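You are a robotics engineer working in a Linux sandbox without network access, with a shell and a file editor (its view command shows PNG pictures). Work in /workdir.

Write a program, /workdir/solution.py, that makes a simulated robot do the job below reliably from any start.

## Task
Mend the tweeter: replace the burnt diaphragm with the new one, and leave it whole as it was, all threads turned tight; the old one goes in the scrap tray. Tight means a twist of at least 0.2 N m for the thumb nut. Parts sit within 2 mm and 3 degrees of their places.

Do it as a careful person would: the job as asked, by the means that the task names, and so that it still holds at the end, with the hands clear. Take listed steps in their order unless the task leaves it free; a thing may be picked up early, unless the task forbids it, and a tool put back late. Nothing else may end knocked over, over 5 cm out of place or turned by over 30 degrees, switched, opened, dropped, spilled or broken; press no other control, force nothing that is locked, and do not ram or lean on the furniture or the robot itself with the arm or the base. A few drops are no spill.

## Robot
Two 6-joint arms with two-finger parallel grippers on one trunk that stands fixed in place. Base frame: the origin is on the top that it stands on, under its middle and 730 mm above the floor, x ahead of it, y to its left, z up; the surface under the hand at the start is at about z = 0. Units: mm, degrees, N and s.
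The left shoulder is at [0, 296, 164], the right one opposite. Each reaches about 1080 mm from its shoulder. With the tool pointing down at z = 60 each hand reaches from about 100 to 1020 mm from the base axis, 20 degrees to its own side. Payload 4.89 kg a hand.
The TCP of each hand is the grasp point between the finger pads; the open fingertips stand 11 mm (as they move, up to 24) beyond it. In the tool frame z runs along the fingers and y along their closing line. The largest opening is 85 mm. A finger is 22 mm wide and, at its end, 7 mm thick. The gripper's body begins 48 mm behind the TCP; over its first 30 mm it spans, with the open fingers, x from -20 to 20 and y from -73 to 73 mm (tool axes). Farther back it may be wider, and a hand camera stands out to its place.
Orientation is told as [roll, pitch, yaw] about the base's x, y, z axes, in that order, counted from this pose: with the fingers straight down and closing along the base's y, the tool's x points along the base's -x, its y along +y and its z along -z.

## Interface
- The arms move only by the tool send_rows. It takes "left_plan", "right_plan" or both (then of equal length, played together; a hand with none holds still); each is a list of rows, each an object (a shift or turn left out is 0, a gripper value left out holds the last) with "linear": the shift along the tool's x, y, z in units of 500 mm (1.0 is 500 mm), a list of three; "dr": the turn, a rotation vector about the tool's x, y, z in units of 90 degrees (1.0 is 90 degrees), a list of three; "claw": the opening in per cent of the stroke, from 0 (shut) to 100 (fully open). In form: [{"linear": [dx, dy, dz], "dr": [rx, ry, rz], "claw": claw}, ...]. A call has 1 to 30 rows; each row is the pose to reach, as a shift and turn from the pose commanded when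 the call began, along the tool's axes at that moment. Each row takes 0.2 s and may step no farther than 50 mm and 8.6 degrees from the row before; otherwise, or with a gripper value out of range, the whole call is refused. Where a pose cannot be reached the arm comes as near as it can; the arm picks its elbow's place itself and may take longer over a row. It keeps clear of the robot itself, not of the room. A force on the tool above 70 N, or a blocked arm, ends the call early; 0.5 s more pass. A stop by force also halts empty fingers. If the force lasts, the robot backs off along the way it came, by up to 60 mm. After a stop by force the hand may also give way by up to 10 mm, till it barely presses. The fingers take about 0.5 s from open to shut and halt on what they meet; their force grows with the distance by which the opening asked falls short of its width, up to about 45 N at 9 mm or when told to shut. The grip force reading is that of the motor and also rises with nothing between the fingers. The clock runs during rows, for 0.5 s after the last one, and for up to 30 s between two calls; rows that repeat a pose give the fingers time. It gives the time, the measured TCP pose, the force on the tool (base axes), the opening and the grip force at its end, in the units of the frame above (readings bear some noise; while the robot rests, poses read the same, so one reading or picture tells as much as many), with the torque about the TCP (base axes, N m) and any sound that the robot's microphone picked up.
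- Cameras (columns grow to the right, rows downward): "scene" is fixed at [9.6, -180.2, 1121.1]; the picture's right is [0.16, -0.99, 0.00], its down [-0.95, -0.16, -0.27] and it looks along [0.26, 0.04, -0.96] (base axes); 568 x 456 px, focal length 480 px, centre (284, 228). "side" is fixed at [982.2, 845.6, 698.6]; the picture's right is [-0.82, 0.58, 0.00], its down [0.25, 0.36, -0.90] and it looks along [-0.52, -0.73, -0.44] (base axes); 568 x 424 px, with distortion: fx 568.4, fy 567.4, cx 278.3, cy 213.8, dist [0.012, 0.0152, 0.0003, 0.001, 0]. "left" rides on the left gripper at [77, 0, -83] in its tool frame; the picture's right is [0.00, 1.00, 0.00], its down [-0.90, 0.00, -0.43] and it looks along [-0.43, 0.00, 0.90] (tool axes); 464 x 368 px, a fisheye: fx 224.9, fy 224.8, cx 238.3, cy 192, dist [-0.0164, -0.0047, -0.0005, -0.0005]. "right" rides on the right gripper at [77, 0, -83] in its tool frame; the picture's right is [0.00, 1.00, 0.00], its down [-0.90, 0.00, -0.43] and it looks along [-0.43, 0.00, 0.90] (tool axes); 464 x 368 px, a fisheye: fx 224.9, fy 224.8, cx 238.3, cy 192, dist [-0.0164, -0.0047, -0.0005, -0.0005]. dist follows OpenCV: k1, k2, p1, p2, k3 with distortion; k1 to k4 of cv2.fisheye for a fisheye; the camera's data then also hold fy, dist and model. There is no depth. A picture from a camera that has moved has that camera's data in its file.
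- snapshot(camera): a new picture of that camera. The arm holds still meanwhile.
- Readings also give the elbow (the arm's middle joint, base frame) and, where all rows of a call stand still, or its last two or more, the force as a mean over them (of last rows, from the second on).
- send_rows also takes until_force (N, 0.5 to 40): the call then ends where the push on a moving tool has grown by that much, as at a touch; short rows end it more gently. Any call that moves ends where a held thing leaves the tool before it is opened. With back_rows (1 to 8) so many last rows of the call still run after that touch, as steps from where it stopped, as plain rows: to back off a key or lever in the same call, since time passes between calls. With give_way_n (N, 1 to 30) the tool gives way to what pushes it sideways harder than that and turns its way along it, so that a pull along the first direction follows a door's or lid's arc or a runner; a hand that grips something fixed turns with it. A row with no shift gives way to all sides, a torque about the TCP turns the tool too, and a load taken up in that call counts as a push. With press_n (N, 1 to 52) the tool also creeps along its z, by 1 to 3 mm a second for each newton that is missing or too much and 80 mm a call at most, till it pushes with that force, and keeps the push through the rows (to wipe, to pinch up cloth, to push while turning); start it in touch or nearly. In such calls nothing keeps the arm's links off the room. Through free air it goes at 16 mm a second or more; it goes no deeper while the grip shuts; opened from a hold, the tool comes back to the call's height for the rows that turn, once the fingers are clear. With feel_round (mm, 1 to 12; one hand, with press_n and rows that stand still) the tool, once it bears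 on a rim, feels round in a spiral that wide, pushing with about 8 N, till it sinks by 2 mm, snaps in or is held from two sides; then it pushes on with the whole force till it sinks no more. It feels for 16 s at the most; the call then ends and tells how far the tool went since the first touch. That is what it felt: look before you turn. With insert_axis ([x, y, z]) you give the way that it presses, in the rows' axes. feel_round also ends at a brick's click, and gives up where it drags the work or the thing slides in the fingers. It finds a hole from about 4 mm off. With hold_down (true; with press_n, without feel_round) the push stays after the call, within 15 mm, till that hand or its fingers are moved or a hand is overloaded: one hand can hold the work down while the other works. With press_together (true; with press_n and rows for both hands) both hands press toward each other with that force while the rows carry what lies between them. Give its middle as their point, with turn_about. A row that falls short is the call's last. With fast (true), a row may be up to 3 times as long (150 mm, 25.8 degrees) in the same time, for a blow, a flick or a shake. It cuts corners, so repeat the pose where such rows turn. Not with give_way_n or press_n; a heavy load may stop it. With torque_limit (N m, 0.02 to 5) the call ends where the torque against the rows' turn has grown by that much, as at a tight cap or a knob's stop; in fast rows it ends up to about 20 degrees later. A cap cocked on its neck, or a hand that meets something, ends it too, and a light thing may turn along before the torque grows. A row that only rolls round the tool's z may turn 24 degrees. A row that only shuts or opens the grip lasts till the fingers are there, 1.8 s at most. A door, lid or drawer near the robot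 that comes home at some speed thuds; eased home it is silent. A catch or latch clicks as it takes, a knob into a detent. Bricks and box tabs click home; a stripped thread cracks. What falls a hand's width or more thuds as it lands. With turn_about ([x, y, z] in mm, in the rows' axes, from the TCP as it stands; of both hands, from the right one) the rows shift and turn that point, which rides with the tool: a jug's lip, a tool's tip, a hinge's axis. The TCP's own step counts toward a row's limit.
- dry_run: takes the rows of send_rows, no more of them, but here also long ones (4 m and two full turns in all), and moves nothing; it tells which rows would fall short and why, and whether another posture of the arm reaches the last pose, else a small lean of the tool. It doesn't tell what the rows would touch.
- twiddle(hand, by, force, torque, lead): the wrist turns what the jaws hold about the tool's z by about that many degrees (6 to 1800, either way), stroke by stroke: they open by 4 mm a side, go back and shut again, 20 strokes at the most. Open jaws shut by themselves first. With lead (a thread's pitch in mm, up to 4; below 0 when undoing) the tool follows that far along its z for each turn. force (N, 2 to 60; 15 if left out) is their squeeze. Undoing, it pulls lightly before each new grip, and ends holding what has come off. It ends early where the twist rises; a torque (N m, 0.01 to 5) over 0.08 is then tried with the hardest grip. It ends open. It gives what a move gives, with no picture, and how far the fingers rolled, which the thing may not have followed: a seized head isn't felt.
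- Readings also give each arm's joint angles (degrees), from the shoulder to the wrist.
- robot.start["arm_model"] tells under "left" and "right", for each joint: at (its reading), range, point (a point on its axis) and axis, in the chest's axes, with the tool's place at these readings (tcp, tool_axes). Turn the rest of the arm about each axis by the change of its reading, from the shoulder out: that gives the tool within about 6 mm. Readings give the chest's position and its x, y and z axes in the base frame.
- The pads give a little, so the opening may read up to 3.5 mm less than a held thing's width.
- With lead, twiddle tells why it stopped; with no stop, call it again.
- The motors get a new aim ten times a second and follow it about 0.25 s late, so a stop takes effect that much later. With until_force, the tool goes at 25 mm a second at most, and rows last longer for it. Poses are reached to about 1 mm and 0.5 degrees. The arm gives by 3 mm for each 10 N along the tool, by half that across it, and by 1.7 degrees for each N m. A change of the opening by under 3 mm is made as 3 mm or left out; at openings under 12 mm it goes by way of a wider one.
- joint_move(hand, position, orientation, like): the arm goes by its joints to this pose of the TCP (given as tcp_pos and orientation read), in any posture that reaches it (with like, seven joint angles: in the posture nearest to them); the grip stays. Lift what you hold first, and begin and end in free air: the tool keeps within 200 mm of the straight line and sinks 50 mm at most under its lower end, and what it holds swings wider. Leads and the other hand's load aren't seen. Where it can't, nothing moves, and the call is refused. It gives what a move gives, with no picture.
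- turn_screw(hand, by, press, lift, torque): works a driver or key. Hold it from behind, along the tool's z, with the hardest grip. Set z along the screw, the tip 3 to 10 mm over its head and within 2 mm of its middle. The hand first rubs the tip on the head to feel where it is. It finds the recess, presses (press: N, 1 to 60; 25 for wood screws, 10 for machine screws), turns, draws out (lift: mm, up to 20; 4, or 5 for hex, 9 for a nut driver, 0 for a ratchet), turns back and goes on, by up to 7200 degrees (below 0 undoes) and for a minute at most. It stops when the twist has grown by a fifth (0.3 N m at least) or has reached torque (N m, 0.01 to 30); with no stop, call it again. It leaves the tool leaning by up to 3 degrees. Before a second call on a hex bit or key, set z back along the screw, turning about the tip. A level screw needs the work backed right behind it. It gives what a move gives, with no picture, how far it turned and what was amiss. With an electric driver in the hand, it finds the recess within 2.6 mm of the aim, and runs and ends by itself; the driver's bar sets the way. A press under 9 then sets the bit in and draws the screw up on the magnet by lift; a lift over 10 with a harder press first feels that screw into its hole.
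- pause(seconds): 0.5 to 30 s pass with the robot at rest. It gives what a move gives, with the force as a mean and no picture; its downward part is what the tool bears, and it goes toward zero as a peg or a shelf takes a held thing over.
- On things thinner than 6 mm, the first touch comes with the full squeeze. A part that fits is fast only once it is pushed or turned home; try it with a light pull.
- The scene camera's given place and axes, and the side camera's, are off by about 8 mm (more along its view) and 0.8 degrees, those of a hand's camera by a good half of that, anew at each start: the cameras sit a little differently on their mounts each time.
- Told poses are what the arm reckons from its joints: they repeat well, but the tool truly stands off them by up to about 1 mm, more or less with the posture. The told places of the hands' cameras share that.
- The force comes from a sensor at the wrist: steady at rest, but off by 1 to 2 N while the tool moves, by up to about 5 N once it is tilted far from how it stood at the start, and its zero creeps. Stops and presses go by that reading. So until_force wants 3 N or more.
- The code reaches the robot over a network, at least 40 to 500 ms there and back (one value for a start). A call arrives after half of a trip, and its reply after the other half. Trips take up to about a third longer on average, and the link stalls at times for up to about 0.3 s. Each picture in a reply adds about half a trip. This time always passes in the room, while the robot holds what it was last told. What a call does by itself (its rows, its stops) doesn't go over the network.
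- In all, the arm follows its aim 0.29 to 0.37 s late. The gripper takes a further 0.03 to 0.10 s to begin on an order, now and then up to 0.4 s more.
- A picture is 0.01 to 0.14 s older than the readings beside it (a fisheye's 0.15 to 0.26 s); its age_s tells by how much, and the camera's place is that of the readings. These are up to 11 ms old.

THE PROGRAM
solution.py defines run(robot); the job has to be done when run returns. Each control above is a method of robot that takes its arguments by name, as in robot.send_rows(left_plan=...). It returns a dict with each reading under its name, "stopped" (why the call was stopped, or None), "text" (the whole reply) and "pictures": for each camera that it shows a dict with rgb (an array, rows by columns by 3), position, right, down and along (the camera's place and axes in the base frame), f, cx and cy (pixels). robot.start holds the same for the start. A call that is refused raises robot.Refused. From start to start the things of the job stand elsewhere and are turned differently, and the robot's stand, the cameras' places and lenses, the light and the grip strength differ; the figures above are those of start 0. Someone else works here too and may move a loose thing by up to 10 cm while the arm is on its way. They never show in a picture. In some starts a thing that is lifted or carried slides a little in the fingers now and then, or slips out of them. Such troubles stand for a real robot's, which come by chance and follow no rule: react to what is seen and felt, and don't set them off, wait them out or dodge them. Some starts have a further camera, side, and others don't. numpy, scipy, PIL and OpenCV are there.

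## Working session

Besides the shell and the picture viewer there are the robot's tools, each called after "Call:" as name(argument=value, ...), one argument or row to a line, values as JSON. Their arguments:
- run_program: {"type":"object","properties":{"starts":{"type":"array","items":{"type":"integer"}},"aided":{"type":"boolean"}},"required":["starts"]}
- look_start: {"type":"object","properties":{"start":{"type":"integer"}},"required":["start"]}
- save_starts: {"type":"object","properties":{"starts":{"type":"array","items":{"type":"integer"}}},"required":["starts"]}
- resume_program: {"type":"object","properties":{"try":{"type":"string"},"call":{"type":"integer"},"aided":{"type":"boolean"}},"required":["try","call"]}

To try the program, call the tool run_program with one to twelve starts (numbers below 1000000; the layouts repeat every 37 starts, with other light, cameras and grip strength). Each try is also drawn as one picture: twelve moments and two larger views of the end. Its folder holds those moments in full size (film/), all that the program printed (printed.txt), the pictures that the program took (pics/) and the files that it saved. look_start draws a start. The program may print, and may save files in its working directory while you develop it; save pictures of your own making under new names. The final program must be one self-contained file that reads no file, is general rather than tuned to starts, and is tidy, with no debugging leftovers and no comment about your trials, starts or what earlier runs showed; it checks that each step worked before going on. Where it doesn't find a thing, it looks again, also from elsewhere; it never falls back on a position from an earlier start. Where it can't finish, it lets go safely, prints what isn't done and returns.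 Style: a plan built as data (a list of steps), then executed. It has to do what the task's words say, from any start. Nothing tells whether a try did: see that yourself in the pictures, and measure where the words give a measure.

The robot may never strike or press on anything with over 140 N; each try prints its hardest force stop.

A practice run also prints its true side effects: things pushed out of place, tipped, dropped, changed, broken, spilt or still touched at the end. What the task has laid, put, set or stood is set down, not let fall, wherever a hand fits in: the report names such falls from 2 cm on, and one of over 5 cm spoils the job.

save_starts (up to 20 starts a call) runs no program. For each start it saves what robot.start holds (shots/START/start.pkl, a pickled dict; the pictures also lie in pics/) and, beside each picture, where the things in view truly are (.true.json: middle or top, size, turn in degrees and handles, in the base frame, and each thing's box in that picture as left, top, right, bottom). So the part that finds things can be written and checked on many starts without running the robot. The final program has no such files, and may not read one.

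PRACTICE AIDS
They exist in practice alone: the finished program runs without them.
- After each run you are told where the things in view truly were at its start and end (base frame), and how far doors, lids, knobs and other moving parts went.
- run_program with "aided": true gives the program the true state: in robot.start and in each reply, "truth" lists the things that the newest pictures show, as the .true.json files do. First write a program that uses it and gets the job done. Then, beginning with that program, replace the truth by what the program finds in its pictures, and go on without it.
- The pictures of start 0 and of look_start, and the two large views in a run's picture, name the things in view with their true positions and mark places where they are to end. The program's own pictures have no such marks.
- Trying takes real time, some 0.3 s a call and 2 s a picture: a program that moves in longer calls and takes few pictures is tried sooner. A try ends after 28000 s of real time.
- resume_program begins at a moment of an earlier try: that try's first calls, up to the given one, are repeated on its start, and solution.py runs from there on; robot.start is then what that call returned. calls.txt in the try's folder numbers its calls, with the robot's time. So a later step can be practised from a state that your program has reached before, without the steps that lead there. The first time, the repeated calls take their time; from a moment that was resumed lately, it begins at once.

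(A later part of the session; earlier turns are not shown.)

```bash
cd /workdir && wc -l src/main.py && sed -n 1,420p src/main.py
```

```text
1342 src/main.py
"""Replace the burnt diaphragm of a tweeter.

The right hand does the work and finds everything with its own camera. PLAN, at
the end of the file, lists the steps; each looks before it acts, checks its result
and is tried again if something goes wrong. A part that has slipped or been moved
is first searched for and stood upright on the bench, however it lies.
Units are mm, degrees, N and N m, in the base frame.
"""
import re
from dataclasses import dataclass, replace
from itertools import chain, product
from typing import NamedTuple

import cv2
import numpy as np
from scipy.ndimage import gaussian_filter, gaussian_filter1d
from scipy.optimize import least_squares
from scipy.spatial.distance import cdist
from scipy.spatial.transform import Rotation

UP = np.array([0.0, 0.0, 1.0])

# The bench.
BENCH_MIDDLE, BENCH_REACH = np.array([270.0, 0.0]), np.array([230.0, 400.0])
VANTAGE_POINTS = [(200, -60), (290, 60), (250, -220), (250, 220)]  # for the camera
SURVEY_HEIGHT = 330.0
TRAVEL_HEIGHT = 170.0  # of the empty hand
MAST_RADIUS, MAST_ROOM = 40.0, 65.0  # the mast stands at the origin; the camera keeps its distance
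MAT_COLOUR = np.array([0.82, 1.0, 0.83])
TRAY_SIDE, TRAY_RIM, TRAY_FLOOR = 130.0, 24.0, 4.0

# The tweeter.
MAGNET_RADIUS, MAGNET_TOP = 63.5, 48.0
STUD_CIRCLE, STUD_RADIUS, STUD_TOP = 46.0, 3.0, 89.0
THREAD_PITCH, THREAD_TURNS = 1.0, 6.0
SNUG_TWIST, TIGHT_TWIST, AIMED_TWIST = 0.15, 0.26, 0.34

# The hand.
CAMERA_ARM = 77.0  # from the TCP to the camera, seen from above
BODY_RADIUS, CAMERA_RADIUS = 80.0, 38.0
FINGERTIP = 24.0  # the most that the fingers stand out beyond the TCP
PAD = 16.0  # from the TCP to where the pads bear on a part
STROKE = 85.0
LEANS = (-45.0, 60.0)  # as far as the hand can lean near the bench, camera down and camera up
YAWS = sorted(range(-165, 181, 15), key=abs)  # the handiest first
ARM_GIVE = 0.3  # mm for each N along the tool
OPENING = 13.0  # beyond a thing's width, to pass round it
SQUEEZE = 10.0  # asking this much less than a thing's width gives the full grip

ATTEMPTS = 8  # at a step
POKES = 30  # to find the way into a seat


class Trouble(Exception):
    """Something did not go as it should."""


def heading(degrees):
    """The level unit vector (or vectors) in that direction."""
    angle = np.radians(degrees)
    return np.stack([np.cos(angle), np.sin(angle)], -1)


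def wrap(degrees, period):
    """The equivalent angle nearest to zero."""
    return (degrees + period / 2) % period - period / 2


def distance(a, b):
    return np.linalg.norm(np.subtract(a, b), axis=-1)


def unit(vector):
    return vector / np.linalg.norm(vector, axis=-1, keepdims=True)


def floor(obstacles, xy, margin=0.0):
    """How high the obstacles, upright discs given as x, y, radius and top, stand at each place."""
    inside = cdist(xy.reshape(-1, 2), obstacles[:, :2]) < obstacles[:, 2] + margin
    return (inside * obstacles[:, 3]).max(1).reshape(xy.shape[:-1])


def least_height(x):
    """How high the hand has to keep beyond the bench's far edge, where the leaflet leans."""
    return 1.4 * (x - BENCH_MIDDLE[0] - BENCH_REACH[0] + 25)


# ---------------------------------------------------------------- seeing


class View:
    """A picture from the hand's fisheye camera, read at points of the room."""

    def __init__(self, picture, mount, gains):
        self.picture = picture
        self.rgb = np.float32(picture["rgb"] * gains)
        self.remount(mount)

    def remount(self, mount):
        """Correct the told place of the camera by a shift and a turn in its own axes."""
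        told = np.column_stack([self.picture[key] for key in ("right", "down", "along")])
        self.eye = self.picture["position"] + told @ mount[:3]
        self.axes = told @ Rotation.from_rotvec(mount[3:], degrees=True).as_matrix()

    def pixel(self, xy, z):
        lens = self.picture
        ray = (xy - self.eye[:2]) @ self.axes[:2] + (z - self.eye[2]) * self.axes[2]
        aside = np.hypot(ray[..., 0], ray[..., 1]) + 1e-9
        angle = np.arctan2(aside, ray[..., 2])
        scale = angle * np.polyval([*lens["dist"][::-1], 1.0], angle**2) / aside
        return [lens["cx"], lens["cy"]] + ray[..., :2] * scale[..., None] * [lens["f"], lens["fy"]]

    def shows(self, xy, z):
        half = np.array(self.rgb.shape[1::-1]) / 2
        return (abs(self.pixel(xy, z) - half) < half - 12).all(-1)

    def colours(self, xy, z):
        """The colours at a two-dimensional array of points."""
        where = self.pixel(xy, z).astype(np.float32)
        return cv2.remap(self.rgb, where, None, cv2.INTER_CUBIC).clip(0, None)


def grid(middle, reach, step):
    """Points that cover a rectangle, `reach` to each side of its middle."""
    xs, ys = (np.arange(-half, half + step / 2, step) for half in np.broadcast_to(reach, 2))
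    return np.stack(np.meshgrid(xs, ys, indexing="ij"), -1) + middle


def spokes(middle, radii):
    """Points on 72 spokes about a middle, and the spokes' directions."""
    ways = heading(np.arange(0, 360, 5))
    return middle + ways[:, None] * radii[:, None], ways


def tint(main, *others):
    """How far one colour channel stands above the others, as a share of it."""
    return (main - np.maximum.reduce(others)) / (main + 12)


def light(rgb):
    return rgb.mean(-1) / 128


def dark(rgb):
    return -np.log(rgb.mean(-1) + 12) / 2


def mat(rgb):
    return np.interp(tint(rgb[..., 1], rgb[..., 0], rgb[..., 2]), (0.05, 0.125), (0, 1))


def not_mat(rgb):
    return 1 - mat(rgb)


def red(rgb):
    return np.clip(tint(rgb[..., 0], rgb[..., 1], rgb[..., 2]) / 0.3, 0, 1)


def blue(rgb):
    return np.clip(tint(rgb[..., 2], rgb[..., 0], rgb[..., 1]) / 0.3, 0, 1)


def yellow(rgb):
    warm = rgb[..., :2].min(-1)
    return np.clip((warm - rgb[..., 2]) / (warm + 60) / 0.15 - 0.7, 0, 1)


def brown(rgb):
    reddish = tint(rgb[..., 0], rgb[..., 1], rgb[..., 2])
    return np.interp(reddish, (0, 0.15, 0.45, 0.6), (0, 1, 1, 0)) * np.interp(rgb[..., 0], (130, 190), (1, 0))


def scorched(rgb):
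    return brown(rgb) + dark(rgb)


def pale(rgb):
    return not_mat(rgb) * np.clip(light(rgb), 0, 1)


def brass(rgb):
    return yellow(rgb) + not_mat(rgb) * rgb[..., 0] / 215  # glare turns it white


def dull(rgb):
    return not_mat(rgb) * np.clip(2 - 2 * light(rgb), 0, 1)


def white_balance(view):
    """The gains that give the bench mat, most of what is in view, its own colour."""
    seen = view.colours(grid(view.eye[:2], 150, 4), 0).reshape(-1, 3) + 1
    return MAT_COLOUR / np.median(seen / seen[:, 1:2], axis=0)


def bare_bench(view, points):
    """How surely nothing lies at each point of a grid. Thin things take on the mat's tint, but stay darker."""
    seen = cv2.blur(view.colours(points, 0), (2, 2))
    around = cv2.morphologyEx(seen[..., 1], cv2.MORPH_CLOSE, np.ones((5, 5)))
    return mat(seen) * (seen[..., 1] > 0.75 * around)


def fit_rims(view, middle, z, radii):
    """The middle of concentric edges at height z, from a guess good to about a millimetre."""
    across = np.linspace(-2.5, 2.5, 21)
    for _ in range(4):
        terms, offsets, trust = [], [], []
        for rim, radius in enumerate(radii):
            points, ways = spokes(middle, radius + across)
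            seen = view.colours(points, z)
            contrast = distance(seen[:, :4].mean(1), seen[:, -4:].mean(1))
            seen = seen**2.2  # the lens blurs light, not pixel values
            inner, outer = seen[:, :4].mean(1, keepdims=True), seen[:, -4:].mean(1, keepdims=True)
            inside = ((seen - outer) * (inner - outer)).sum(-1) / (((inner - outer) ** 2).sum(-1) + 1)
            offsets.append((inside.clip(0, 1).mean(1) - 0.5) * np.ptp(across))
            trust.append(contrast / (contrast + 30))
            terms.append(np.column_stack([ways, np.eye(len(radii))[[rim] * len(ways)]]))
        terms, offsets, trust = map(np.concatenate, (terms, offsets, trust))
        fit = least_squares(lambda x: trust * (terms @ x - offsets), np.zeros(terms.shape[1]),
                            loss="cauchy", f_scale=0.15)
        middle = middle + fit.x[:2]
    return middle


@dataclass(frozen=True)
class Round:
    """How a round thing looks from above."""

    cue: callable  # turns colours into the value that the bands give
    height: float  # of the face seen, over the thing's underside
    bands: tuple  # (outer radius, value), from the middle outward; nan stands for anything
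    rims: tuple  # radii of its sharp edges
    least: float  # the least match that counts

    def match(self, view, points, base):
        """For each point of a 1 mm grid, how well the thing would fit there, up to 1."""
        outer, values = np.array(self.bands).T
        radius = distance(grid(0, outer[-1], 1), 0)
        pattern = np.interp(radius, np.ravel([outer - 0.7, outer + 0.7], "F")[:-1],
                            np.ravel([values, np.roll(values, -1)], "F")[:-1])
        disc = np.float32((radius < outer[-1]) & ~np.isnan(pattern))
        disc /= disc.sum()
        pattern = np.nan_to_num(pattern)
        pattern -= (pattern * disc).sum()
        seen = np.float32(self.cue(view.colours(points, base + self.height)))
        spread = cv2.filter2D(seen**2, -1, disc) - cv2.filter2D(seen, -1, disc) ** 2
        shared = cv2.filter2D(seen, -1, np.float32(pattern * disc))
        return shared / np.sqrt((spread + 0.002) * (pattern**2 * disc).sum())

    def find(self, view, around, reach, base):
        """Its middle within `reach` of `around`, or None."""
        points = grid(around, np.add(reach, self.bands[-1][0]), 1)
        match = self.match(view, points, base)
        match[(abs(points - around) > reach).any(-1)] = 0
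        if match.max() < self.least:
            return None
        best = points.reshape(-1, 2)[match.argmax()]
        return fit_rims(view, best, base + self.height, self.rims)


class RedTray:
    """How the scrap tray looks from above: red, square and of a known size."""

    @staticmethod
    def find(view, around, reach, base):
        points = grid(around, np.add(reach, TRAY_SIDE), 1)
        mask = cv2.blur(red(view.colours(points, base + TRAY_RIM)), (3, 3)) > 0.6
        for outline in cv2.findContours(np.uint8(mask), cv2.RETR_EXTERNAL, cv2.CHAIN_APPROX_SIMPLE)[0]:
            (column, row), sides, _ = cv2.minAreaRect(outline)
            sized = all(0.9 < side / TRAY_SIDE < 1.2 for side in sides)
            if sized and cv2.contourArea(outline) > 0.9 * np.prod(sides):
                return points[0, 0] + (row, column)
        return None


BULLSEYE = Round(light, 49, ((5.6, 0.35), (13, 0), (18.1, 1), (23, 0)), (13, 18.1), 0.45)
NUT_HEAD = Round(not_mat, 34, ((12.5, 1), (21, 0)), (12.5,), 0.78)
BRASS_RING = Round(brass, 14, ((22.5, 0), (29, 1), (36, 0)), (23.8, 29), 0.4)
BLUE_FLANGE = Round(blue, 12, ((20, 0), (29, 1), (36, 0)), (29,), 0.5)
BURNT_DISC = Round(scorched, 12, ((22.5, 1), (29, 0.6), (38, 0)), (29,), 0.55)
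BARE_PLATE = Round(pale, 48, ((36, np.nan), (59.3, 1), (72, 0)), (59.3,), 0.82)


@dataclass(frozen=True)
class Solid:
    """How a part looks from any side: as a stack of drums about one axis."""

    cue: callable  # turns colours into the value that the drums give
    drums: tuple  # (radius, bottom, top, value), from the bottom up; heights count from the middle
    tilts: tuple  # least and most angle of its axis from the vertical
    ride: float  # least height of its middle over what is beneath it
    bore: float = 0.0

    # The rounds of a fit: scatter of places and of axes, number of tries, size of the patches.
    ROUNDS = ((8, 5, 600, 24), (5, 0.5, 300, 24), (4, 0.3, 200, 28), (3, 0.25, 150, 32), (2, 0.15, 120, 32),
              (1.4, 0.1, 100, 40), (1, 0.07, 80, 40), (0.7, 0.05, 60, 48), (0.4, 0.03, 60, 48))

    @property
    def size(self):
        return max(np.hypot(radius, max(-bottom, top)) for radius, bottom, top, _ in self.drums)

    def lowest(self, middle, axis):
        """The height of its lowest point."""
        up = axis[..., 2].clip(-1, 1)
        return middle[..., 2] + np.min([np.minimum(bottom * up, top * up) - radius * np.sqrt(1 - up**2)
                                        for radius, bottom, top, _ in self.drums], 0)

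    def draw(self, eye, rays, middles, axes, blur):
        """For each way it may lie, the value that each ray meets, and whether the ray passes near."""
        out, axes = np.float32(eye - middles), np.float32(axes)
        above, climb = (out * axes).sum(1, keepdims=True), axes @ rays.T + 1e-6
        a, b, c = 1 - climb**2 + 1e-6, out @ rays.T - above * climb, (out**2).sum(1, keepdims=True) - above**2

        def aside(length):
            return np.sqrt(abs(c + length * (2 * b + length * a)))

        def nearest(bottom, top):
            ends = (bottom - above) / climb, (top - above) / climb
            return aside(np.clip(-b / a, np.minimum(*ends), np.maximum(*ends)))

        drawn, covered, near = np.zeros((3, *a.shape), np.float32)
        margin = 2 * blur + 2 + self.size / 12
        for radius, bottom, top, value in self.drums:
            share = np.clip((radius - nearest(bottom, top)) / blur + 0.5, 0, 1)
            if self.bore:
                farthest = np.maximum(nearest(bottom, bottom), nearest(top, top))
                share *= np.clip((farthest - self.bore) / blur + 0.5, 0, 1)
            drawn += np.where(above > bottom, share, share * (1 - covered)) * (value - drawn)
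            covered = np.maximum(covered, share)
            near = np.maximum(near, np.clip((radius + margin - nearest(bottom - margin, top + margin)) / blur, 0, 1))
        return drawn, near

    def match(self, view, middles, axes, scatter, side):
        """For each way it may lie, how well its colour and its edges fit a view, up to 1."""
        reach, along = 1.2 * self.size + 2 * scatter + 3, unit(middles[0] - view.eye)
        across = unit(np.cross(along, [1, 0, 0]))
        points = middles[0] + grid(0, reach, reach / side) @ [across, np.cross(along, across)]
        rgb = view.colours(points[..., :2], points[..., 2:])
        rays, seen, shade = (cv2.resize(np.float32(patch), (side, side), interpolation=cv2.INTER_AREA) for patch in
                             (points - view.eye, self.cue(rgb), np.dstack([2 * dark(rgb), 0.4 * mat(rgb)])))
        drawn, near = self.draw(view.eye, unit(rays).reshape(-1, 3), middles, axes, max(2 * reach / side, scatter))

        slopes = np.array(np.gradient(shade, axis=(0, 1)))
        slopes /= np.sqrt((slopes**2).sum((0, 3), keepdims=True) + 0.05**2)
        normals = np.array(np.gradient(drawn.reshape(-1, side, side), axis=(1, 2)))
        outline = np.hypot(*normals) + 1e-6
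        aligned = sum((normals * slope[:, None]).sum(0) ** 2 for slope in np.moveaxis(slopes, 3, 0))
        edges = (aligned / outline).sum((1, 2)) / (outline.sum((1, 2)) + 1)

        near /= near.sum(1, keepdims=True) + 1e-3
        drawn -= (drawn * near).sum(1, keepdims=True)
        spread = near @ seen.ravel() ** 2 - (near @ seen.ravel()) ** 2
        colour = (drawn * near) @ seen.ravel() / np.sqrt((spread + 0.02) * ((drawn**2 * near).sum(1) + 1e-4))
        return (colour + 2 * edges) / 3

    def fit(self, views, guess, obstacles):
        """How it lies near a guess, found by trying ever closer round the best ways so far."""
        views = [view for view in views if view.shows(guess[:2], guess[2])]
        if len(views) < 2:
            return Lie(0, guess, UP)
        random, kept = np.random.default_rng(0), 12
        middles, axes = np.tile(guess, (kept, 1)), np.tile(UP, (kept, 1))
        for scatter, swing, tries, side in self.ROUNDS:
            parents = random.integers(kept, size=tries)
            middles = np.r_[middles, middles[parents] + random.normal(0, scatter, (tries, 3)) * [1, 1, 1.5]]
            axes = unit(np.r_[axes, axes[parents] + random.normal(0, swing, (tries, 3))])
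            up = axes[:, 2:].clip(*np.cos(np.radians(self.tilts[::-1])))
            axes = np.c_[unit(axes[:, :2] + 1e-9) * np.sqrt(1 - up**2), up]
            middles[:, 2] = np.maximum(middles[:, 2] - np.minimum(self.lowest(middles, axes) + 1, 0),
                                       floor(obstacles, middles[:, :2]) + self.ride)
            match = np.mean([self.match(view, middles, axes, scatter, side) for view in views], 0)
            best = np.argsort(-match)[:kept]
            middles, axes = middles[best], axes[best]
        return Lie(match.max(), middles[0], axes[0])

    def guesses(self, views, around, obstacles):
        """A few places near `around` where all views show a blob of its colour and size."""
        points, heights = grid(around, 180, 3), np.arange(10.0, 125, 8)[:, None, None]
        seen = np.array([np.mean([self.cue(view.colours(points, z)) * view.shows(points, z) for view in views], 0)
                         for z in heights.ravel()])
        blur = np.array([0, 0.2, 0.2]) * max(drum[0] for drum in self.drums)
        blob = (gaussian_filter(seen, blur) - gaussian_filter(seen, 2 * blur)) * np.exp(-distance(points, around) / 100)
        blob *= heights > floor(obstacles, points) + self.ride
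        for _ in range(6):
            level, *cell = np.unravel_index(blob.argmax(), blob.shape)
            guess = np.r_[points[tuple(cell)], heights[level, 0]]
            blob[np.hypot(distance(points, guess[:2]), (heights - guess[2]) / 2) < self.size] = 0
            yield guess


class Lie(NamedTuple):
    """How a part lies."""

    match: float
    middle: np.ndarray
    axis: np.ndarray  # from its underside to its top


def either_way_up(solid):
    return solid, replace(solid, tilts=(180 - solid.tilts[1], 180))


NUT_SHAPES = (*either_way_up(Solid(pale, ((3, -17, -17, 0), (6, -17, -17, 1), (6, -17, 3, 0.5), (12.7, 3, 3, 1),
                                          (12.7, 3, 17, 0.55), (12.7, 17, 17, 1)), (0, 0), 10)),
              Solid(pale, ((5.5, -17, 3, 1), (12.7, 3, 17, 1), (12.7, 17, 17, 0.3)), (73, 90), 10))
COVER_SHAPES = (Solid(dull, ((60, -24.5, 6.5, 1), (23, 6.5, 24.5, 1), (18.1, 24.5, 24.5, 0), (13, 24.5, 24.5, 1)),
                      (0, 90), -3),)
RING_SHAPES = (Solid(yellow, ((29, -7, 7, 1),), (0, 90), -6, bore=23.5),)
BURNT_SHAPES = either_way_up(Solid(brown, ((29, -11.5, 0.5, 0.6), (22.5, 0.5, 5, 1), (14, 5, 10, 1)), (0, 90), 8))
NEW_SHAPES = either_way_up(Solid(blue, ((29, -11.5, 0.5, 1), (23, 0.5, 4.5, 1), (20, 4.5, 8, 0), (13, 8, 11.5, 0)),
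                                 (0, 90), 8))


def threefold(views, middle, marks, near=60.0):
    """The direction, within 60 degrees of `near`, of the first of three round things on the stud circle.

    The marks tell for each of them at which heights it has an edge, and between which two radii.
    """
    turns = near + np.arange(-60, 60, 0.25)
    ways = heading(np.arange(0, 360, 7.5))
```

```bash
cd /workdir && sed -n 420,860p src/main.py
```

```text
    ways = heading(np.arange(0, 360, 7.5))
    edge = 0
    for index, (heights, radii) in enumerate(marks):
        places = middle + STUD_CIRCLE * heading(turns + 120 * index)
        for view, z in product(views, heights):
            inner, outer = (view.colours(places[:, None] + radius * ways, z) for radius in radii)
            edge = edge + np.sqrt(distance(inner, outer)).mean(1) / len(heights)
    edge = gaussian_filter1d(edge, 1.5, mode="wrap")
    before, peak, after = edge.take(edge.argmax() + np.array([-1, 0, 1]), mode="wrap")
    return turns[edge.argmax()] + 0.125 * (before - after) / (before - 2 * peak + after)


def fourfold(view, middle, z):
    """The direction of a corner of a tray."""
    points, ways = spokes(middle, np.arange(0.55, 0.65, 0.02) * TRAY_SIDE)
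    seen = not_mat(view.colours(points, z)).sum(1)
    return np.angle(seen @ (ways @ [1, 1j]) ** 4, deg=True) / 4


def fit_mount(views, sightings, middle, z):
    """The camera's offset from its told place, from pixels that all show one point at height z."""

    def errors(guess):
        for view in views:
            view.remount(guess[:6])
        missed = [view.pixel(guess[6:], z) - pixel for view, pixel in zip(views, sightings)]
        return np.r_[np.ravel(missed) / 0.3, guess[:3] / 4, guess[3:6] / 0.5]

    fit = least_squares(errors, np.r_[np.zeros(6), middle], loss="soft_l1")
    if np.median(abs(errors(fit.x)[:-6])) > 2:
        raise Trouble("the views of the cover don't agree")
    return fit.x[:6], fit.x[6:]


# ---------------------------------------------------------------- moving


def pose(xy, z, yaw, lean=0.0):
    """x, y, z, roll, pitch and yaw of the TCP. A lean is a turn about the fingers' closing line."""
    return np.array([*xy, z, 0.0, lean, yaw])


def tool_axes(of):
    return Rotation.from_euler("xyz", of[3:], degrees=True).as_matrix() * [-1, 1, -1]


def hand_points(shut, wide):
    """Points that fill the hand, in tool axes, while its fingers close from one opening to another."""
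    tip = np.interp(shut, (26, 58, STROKE), (FINGERTIP, 19.5, 11))
    boxes = [((-11, 11), (shut / 2, wide / 2 + 8), (-15, tip)),  # a finger
             ((-18, 18), (shut / 2, wide / 2 + 28), (-48, -15)),  # its links
             ((-20, 20), (0, 73), (-78, -48)),
             ((-65, 42), (0, 42), (-200, -78)),
             ((42, 98), (0, 18), (-115, -72)),  # the camera
             ((-70, 70), (0, 70), (-330, -200))]  # the wrist
    half = np.concatenate([list(product(*(np.linspace(*side, 7) for side in box))) for box in boxes])
    return np.r_[half, half * [1, -1, 1]]


class Hand:
    """One arm. `aim` is the pose last commanded, `now` the pose last measured."""

    def __init__(self, robot, side):
        self.robot, self.side = robot, side
        model = robot.start["arm_model"][side]
        self.foot = np.array(model["point"][0][:2])
        self.senses = np.round([model["axis"][0][2], model["axis"][-1][2]])  # of shoulder and wrist
        self.wrist_range = model["range"][-1]
        self.read(robot.start)
        self.aim = self.now.copy()

    def read(self, reply):
        def told(name):
            return np.array(reply[f"{self.side}_{name}"], float)

        self.now = np.r_[told("tcp_pos"), told("orientation")]
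        self.joints = told("joint angles")[[0, -1]]
        turned = self.senses @ self.joints  # tells which full turn the wrist is in
        self.now[5] = turned + wrap(self.now[5] - turned, 360)
        self.width = float(told("grip_width"))
        self.twist = told("wrist_torque")[2]
        self.push = told("mean force" if f"{self.side}_mean force" in reply else "ft_force")[2]

    @property
    def z(self):
        return self.now[2]

    @property
    def yaw(self):
        return self.now[5]

    def place_of(self, point):
        """Where a point of the tool is."""
        return self.now[:3] + tool_axes(self.now) @ point

    def point_at(self, place):
        """The point of the tool that is at a place."""
        return tool_axes(self.now).T @ (place - self.now[:3])

    def altered(self, z, yaw=None):
        """The aim at another height and, if given, another yaw."""
        return np.r_[self.aim[:2], z, self.aim[3:5], self.aim[5] if yaw is None else yaw]

    def rows(self, path):
        axes = tool_axes(self.aim)
        return [{"linear": (axes.T @ (goal - self.aim)[:3] / 500).tolist(),
                 "dr": (Rotation.from_matrix(axes.T @ tool_axes(goal)).as_rotvec(degrees=True) / 90).tolist()}
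                for goal in path]

    def send(self, rows, goal, **options):
        """Play rows that end at a goal; returns why they were stopped, if they were."""
        reply = self.robot.send_rows(**{f"{self.side}_plan": rows}, **options)
        self.read(reply)
        cut_short = bool(reply["stopped"]) & (abs(goal - self.aim) > 0.01)
        self.aim = np.where(cut_short | (abs(goal - self.now) > 4), self.now, goal)
        return reply["stopped"]

    def follow(self, path, **options):
        """Go through poses and come to rest; returns why it stopped, if it did."""
        for first in range(0, len(path), 25):
            stretch = path[first:first + 25]
            stopped = self.send(self.rows([*stretch, stretch[-1]]), stretch[-1], **options)
            if stopped:
                return stopped
        return None

    def line(self, goal, step):
        way = goal - self.aim
        count = int(np.ceil(max(np.linalg.norm(way[:3]) / step, np.linalg.norm(way[3:]) / 8, 1)))
        return np.linspace(self.aim, goal, count + 1)[1:]

    def go(self, path):
        stopped = self.follow(path)
        if stopped or distance(self.now[:3], path[-1, :3]) > 8:
            raise Trouble(f"the hand didn't get to its place ({stopped})")

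    def move(self, goal, step=40):
        self.go(self.line(goal, step))

    def rise(self, z, step=40):
        if self.aim[2] < z - 0.5:
            self.move(self.altered(z), step)

    def travel(self, goal):
        """Take the empty hand to a pose at or above the travel height."""
        if self.aim[2] < TRAVEL_HEIGHT - 25:
            self.rise(TRAVEL_HEIGHT)
        self.move(goal)

    def feel(self, z, step, force):
        """Go straight down, or up, to z or till a force stops it; returns whether one did."""
        return bool(self.follow(self.line(self.altered(z), step), until_force=force))

    def settle(self, goal, point=(0, 0, 0), within=0.3):
        """Stop at the goal's height with a point of the tool over the goal.

        The arm follows its aim in coarse steps, so each new approach ends a little differently.
        """
        start = goal.copy()
        start[:2] -= (tool_axes(goal) @ point)[:2]
        for turn in range(0, 700, 137):
            self.follow([start + np.r_[2.5 * heading(turn), 3, 0, 0, 0], start])
            missed = self.place_of(point)[:2] - goal[:2]
            if np.hypot(*missed) < within and abs(self.yaw - goal[5]) < 0.35:
                return
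            self.aim[:2] += 0.4 * missed
            self.aim[5] += 0.4 * (self.yaw - goal[5])

    def roll(self, yaw, z, **options):
        """Turn the wrist alone to a yaw while going to height z; returns whether it was stopped."""
        turn, sink = self.aim[5] - yaw, self.aim[2] - z
        shares = np.linspace(0, 1, int(abs(turn) / 23.5) + 2)[1:]
        rows = [{"linear": [0, 0, sink * share / 500], "dr": [0, 0, turn * share / 90]} for share in shares]
        return bool(self.send(rows, self.altered(z, yaw), **options))

    def ease(self):
        """Take the push off the hand, so that it doesn't spring down when it lets go."""
        if self.push > 3:
            self.move(self.altered(self.aim[2] + (self.push - 2) * ARM_GIVE))

    def grip(self, width):
        self.send([{"claw": 100 * min(width / STROKE, 1)}], self.aim)

    def rest(self):
        self.read(self.robot.pause(seconds=0.5))

    def reachable(self, path):
        """For each pose of a path, whether the arm gets there with its camera clear of the mast."""
        text = self.robot.dry_run(**{f"{self.side}_plan": self.rows(path)})["text"]
        listed = re.search(r"fall short: rows? ([\d, ]+)", text)
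        short = [int(row) for row in re.findall(r"\d+", listed[1])] if listed else []
        return [row not in short and distance(goal[:2], CAMERA_ARM * heading(goal[5])) > MAST_ROOM
                for row, goal in enumerate(path, 1)]

    def free_yaws(self, xy, z):
        """The widest range of yaws through which the wrist can turn at a place."""
        middle = self.senses[0] * self.joints[0]
        yaws = middle + np.linspace(*self.wrist_range, 29)[1:-1]
        runs = [[]]
        for yaw, free in zip(yaws, self.reachable([pose(xy, z, yaw) for yaw in yaws])):
            runs[-1].append(yaw) if free else runs.append([])
        widest = max(runs, key=len)
        if len(widest) < 3:
            raise Trouble("the wrist has no room to turn")
        return widest[0] + 4, widest[-1] - 4


# ---------------------------------------------------------------- the job


@dataclass(eq=False)
class Thing:
    """Something to be found, with where it was last seen."""

    name: str
    look: object
    base: float = 0.0  # height of its underside
    xy: np.ndarray = None


@dataclass(eq=False)
class Tray(Thing):
    rim: float = TRAY_RIM
    corner: float = 0.0  # the direction of one

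    def discs(self):
        """Its floor and its walls, as obstacles."""
        corners = self.xy + (TRAY_SIDE - 3) / 2**0.5 * heading(self.corner + np.arange(0, 361, 90))
        walls = np.linspace(corners[:-1], corners[1:], 24, endpoint=False).reshape(-1, 2)
        return [(*self.xy, TRAY_SIDE / 2, TRAY_FLOOR), *((*xy, 2.5, self.rim) for xy in walls)]

    def contains(self, part):
        return (heading(self.corner + np.arange(45, 360, 90)) @ (part.xy - self.xy)).max() < TRAY_SIDE / 2 - 25


@dataclass(eq=False)
class Part(Thing):
    """A part of the tweeter. Heights are those of its underside."""

    shapes: tuple = ()  # the upright one first
    seat: float = 0.0  # its height when in place
    entry: float = 0.0  # its height where it meets the tweeter if it misses its seat
    tall: float = 0.0
    radius: float = 0.0
    width: float = 0.0  # where the fingers take it
    hold: float = 0.0  # of the TCP over its underside
    askew: float = 180.0  # how far the fingers may point away from its axis
    room: float = 0.0  # radius of the free bench that it and the fingers need
    stud: int = None  # which stud, for a nut
    fitted: bool = True
    astray: bool = False  # neither fitted nor known to stand upright


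NUT = Part("nut", NUT_HEAD, shapes=NUT_SHAPES, seat=79, entry=89, tall=34, radius=13, width=26, hold=44, room=45)
COVER = Part("cover", BULLSEYE, shapes=COVER_SHAPES, seat=48, entry=64, tall=49, radius=60, width=46, hold=57,
             askew=16, room=72)
RING = Part("ring", BRASS_RING, shapes=RING_SHAPES, seat=60, entry=63.5, tall=14, radius=29, width=58, hold=22,
            room=62)
DIAPHRAGM = Part("new diaphragm", BLUE_FLANGE, shapes=NEW_SHAPES, seat=48, entry=51, tall=23, radius=29, width=58,
                 hold=25, room=62)

# What shows the direction of the studs or holes: the heights of round edges, and radii within and without.
NUT_MARKS = ((113,), (11.4, 13))
STUD_MARKS = ((55, 65, 75, 85), (2, 5))
STUD_TIP_MARKS = ((79, 82), (2.5, 5))
HOLE_MARKS = ((31,), (2.5, 5))

# Poses of the TCP from which the cover's bullseye calibrates the camera: offset, height, yaw.
CALIBRATION_POSES = [((77, 0), 250, 0), ((50, 70), 180, 0), ((77, -50), 180, 0), ((77, 0), 150, 0),
                     ((0, 0), 150, -30), ((0, 0), 150, -110), ((0, 0), 150, 50), ((0, 0), 150, 120),
                     ((0, 0), 250, 60)]

# Offsets of the camera for seeing how a part lies, and the matches that may be and that surely are the part.
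VIEW_OFFSETS = [(0, 0), (20, 80), (-70, 0), (20, -80)]
LIKELY_MATCH, SURE_MATCH = 0.5, 0.6
BERTH = 45.0  # that other parts give a strayed one


class Job:
    """What is known of the bench, and the steps of the repair."""

    def __init__(self, robot):
        self.robot = robot
        self.hand = Hand(robot, "right")
        self.mount, self.gains = np.zeros(6), np.ones(3)
        self.beside = np.array([CAMERA_ARM, 0.0])  # from the camera to the TCP at yaw 0
        self.bench = grid(BENCH_MIDDLE, BENCH_REACH, 4)
        self.free = np.zeros(self.bench.shape[:2], bool)

        self.nuts = [replace(NUT, name=f"nut {stud + 1}", stud=stud) for stud in range(3)]
        self.cover, self.ring = replace(COVER), replace(RING)
        self.burnt = replace(DIAPHRAGM, name="burnt diaphragm", look=BURNT_DISC, shapes=BURNT_SHAPES)
        self.new = replace(DIAPHRAGM, base=TRAY_FLOOR, fitted=False)
        self.parts = {part.name: part for part in (*self.nuts, self.cover, self.ring, self.burnt, self.new)}
        for part in self.parts.values():
            if part.fitted:
                part.base = part.seat
        self.tweeter = Thing("tweeter", BARE_PLATE)
        self.scrap_tray = Tray("scrap tray", RedTray)
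        self.spares_tray = Tray("spares tray", None, rim=16)

        self.studs = None  # direction of the first stud
        self.holes = None  # direction of the held cover's holes, from the hand's yaw
        self.lead = np.zeros(2)  # by how much seats have been felt to lie beside where they were seen
        self.missed = []  # yaws at which a strayed part couldn't be gripped
        self.held = None
        self.underside, self.upward = np.zeros(3), -UP  # of the held part, in tool axes

    # Finding things

    def snapshot(self):
        picture = self.robot.snapshot(camera="right")["pictures"]["right"]
        return View(picture, self.mount, self.gains)

    def above(self, xy, z):
        """The pose that has the camera straight above a place."""
        tcp = xy + self.beside
        return pose(tcp, max(z, least_height(tcp[0]) + FINGERTIP), 0)

    def look_at(self, xy, z=TRAVEL_HEIGHT):
        self.hand.travel(self.above(xy, z))
        return self.snapshot()

    def candidates(self, thing):
        """Places where a thing seems to be, from one high vantage point after another."""
        for point in VANTAGE_POINTS:
            view = self.look_at(np.array(point), SURVEY_HEIGHT)
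            yield thing.look.find(view, BENCH_MIDDLE, BENCH_REACH, thing.base)

    def locate(self, thing):
        """Measure a thing from straight above, searching the bench if need be; returns that view."""
        for guess in chain([thing.xy], self.candidates(thing)):
            for _ in range(3):
                if guess is None:
                    break
                view = self.look_at(guess)
                found = thing.look.find(view, guess, 50, thing.base)
                if found is not None and distance(found, guess) < 6:
                    thing.xy = found
                    return view
                guess = found
        raise Trouble(f"the {thing.name} can't be found")

    def confirm(self, part, view, within):
        """Measure a part that should stand where it was left."""
        found = part.look.find(view, part.xy, within + 5, part.base)
        if found is None or distance(found, part.xy) > within:
            part.fitted, part.astray = False, True
            raise Trouble(f"the {part.name} isn't where it should be")
        part.xy = found

    def locate_tweeter(self):
        """Measure where the tweeter stands and how its studs are turned; returns the view."""
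        top = self.cover if self.cover.fitted else self.tweeter
        top.xy = self.tweeter.xy
        view = self.locate(top)
        self.tweeter.xy = top.xy
        bare = STUD_TIP_MARKS if self.cover.fitted else STUD_MARKS
        marks = [NUT_MARKS if nut.fitted else bare for nut in self.nuts]
        seen = threefold([view], top.xy, marks, self.studs)
        if STUD_TIP_MARKS not in marks or abs(seen - self.studs) > 1:  # the tips show it less exactly
            self.studs = seen
        for part in self.parts.values():
            if part.fitted:
                part.xy = self.seat_of(part)
        return view

    def locate_scrap_tray(self):
        tray = self.scrap_tray
        view = self.locate(tray)
        tray.corner = fourfold(view, tray.xy, tray.rim)

    def locate_spares(self):
        """Measure the new diaphragm, and the tray in whose middle it lies."""
        tray, view = self.spares_tray, self.locate(self.new)
        tray.xy, tray.corner = self.new.xy, fourfold(view, self.new.xy, tray.rim)

    def seat_of(self, part):
        if part in self.nuts:
            return self.tweeter.xy + STUD_CIRCLE * heading(self.studs + 120 * part.stud)
        return self.tweeter.xy

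    def obstacles(self, part):
        """What is known to stand about, but for one part, as upright discs: x, y, radius and top."""
        discs = [(0, 0, MAST_RADIUS, 1000), (*self.tweeter.xy, MAGNET_RADIUS, MAGNET_TOP)]
        discs += [(*self.seat_of(nut), STUD_RADIUS, STUD_TOP) for nut in self.nuts]
        discs += self.scrap_tray.discs() + self.spares_tray.discs()
        for other in self.parts.values():
            if other is not part and not other.astray:
                discs += [(*other.xy, radius, other.base + other.tall / 2 + top)
                          for radius, bottom, top, _ in other.shapes[0].drums if top > bottom]
        return np.array(discs)

    def views_round(self, xy, z):
        places = xy + np.array(VIEW_OFFSETS)
        reachable = self.hand.reachable([self.above(place, z) for place in places])
        return [self.look_at(place, z) for place, free in zip(places, reachable) if free]

    def search(self, part):
        """How a strayed part lies: looked for round where it was last, then all over the bench."""
        obstacles = self.obstacles(part)
        if part in self.nuts:  # which mustn't be mistaken for one another
            others = [(*nut.xy, 16, nut.base + 90) for nut in self.nuts if not nut.astray]
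            obstacles = np.vstack([obstacles, *others])

        def best_lie(views, guesses):
            lies = [shape.fit(views, guess, obstacles) for guess in guesses for shape in part.shapes]
            return max(lies, key=lambda lie: lie.match)

        lies = []
        for around in np.array([part.xy, *VANTAGE_POINTS]):
            self.hand.rise(250)
            views = self.views_round(around, 250)
            if len(views) > 1:
                guess = best_lie(views, part.shapes[0].guesses(views, around, obstacles)).middle
                lies.append(best_lie(self.views_round(guess[:2], max(TRAVEL_HEIGHT, guess[2] + 110)), [guess]))
                if lies[-1].match > SURE_MATCH:
                    break
        lies = [lie for lie in lies if lie.match > LIKELY_MATCH]
        if not lies:
            raise Trouble(f"the {part.name} can't be found")
        return max(lies, key=lambda lie: lie.match)

    def free_spot(self, part):
        """The spot with room for a part and the hand that is nearest the tweeter, or the part if it has strayed."""
        free = self.free.copy()
        for other in self.parts.values():
            if other is not part and not other.fitted:
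                free &= distance(self.bench, other.xy) > other.radius + BERTH * other.astray
        free[[0, -1]] = free[:, [0, -1]] = False
        camera = self.bench - self.beside
        handy = ((distance(self.bench, self.tweeter.xy) > MAGNET_RADIUS + BODY_RADIUS)
                 & (distance(camera, self.tweeter.xy) > MAGNET_RADIUS + CAMERA_RADIUS)
                 & (distance(camera, 0) > 2 * MAST_ROOM)
                 & (distance(self.bench, self.hand.foot) > 280))
        room = 4 * cv2.distanceTransform(np.uint8(free), cv2.DIST_L2, 5) * handy
        if room.max() < part.room - 8:
            raise Trouble(f"there is no room for the {part.name}")
        spots = self.bench[room >= min(part.room + 1, room.max())]
        return spots[(distance(spots, part.xy) + distance(spots, self.tweeter.xy) * (0 if part.astray else 2)).argmin()]
```

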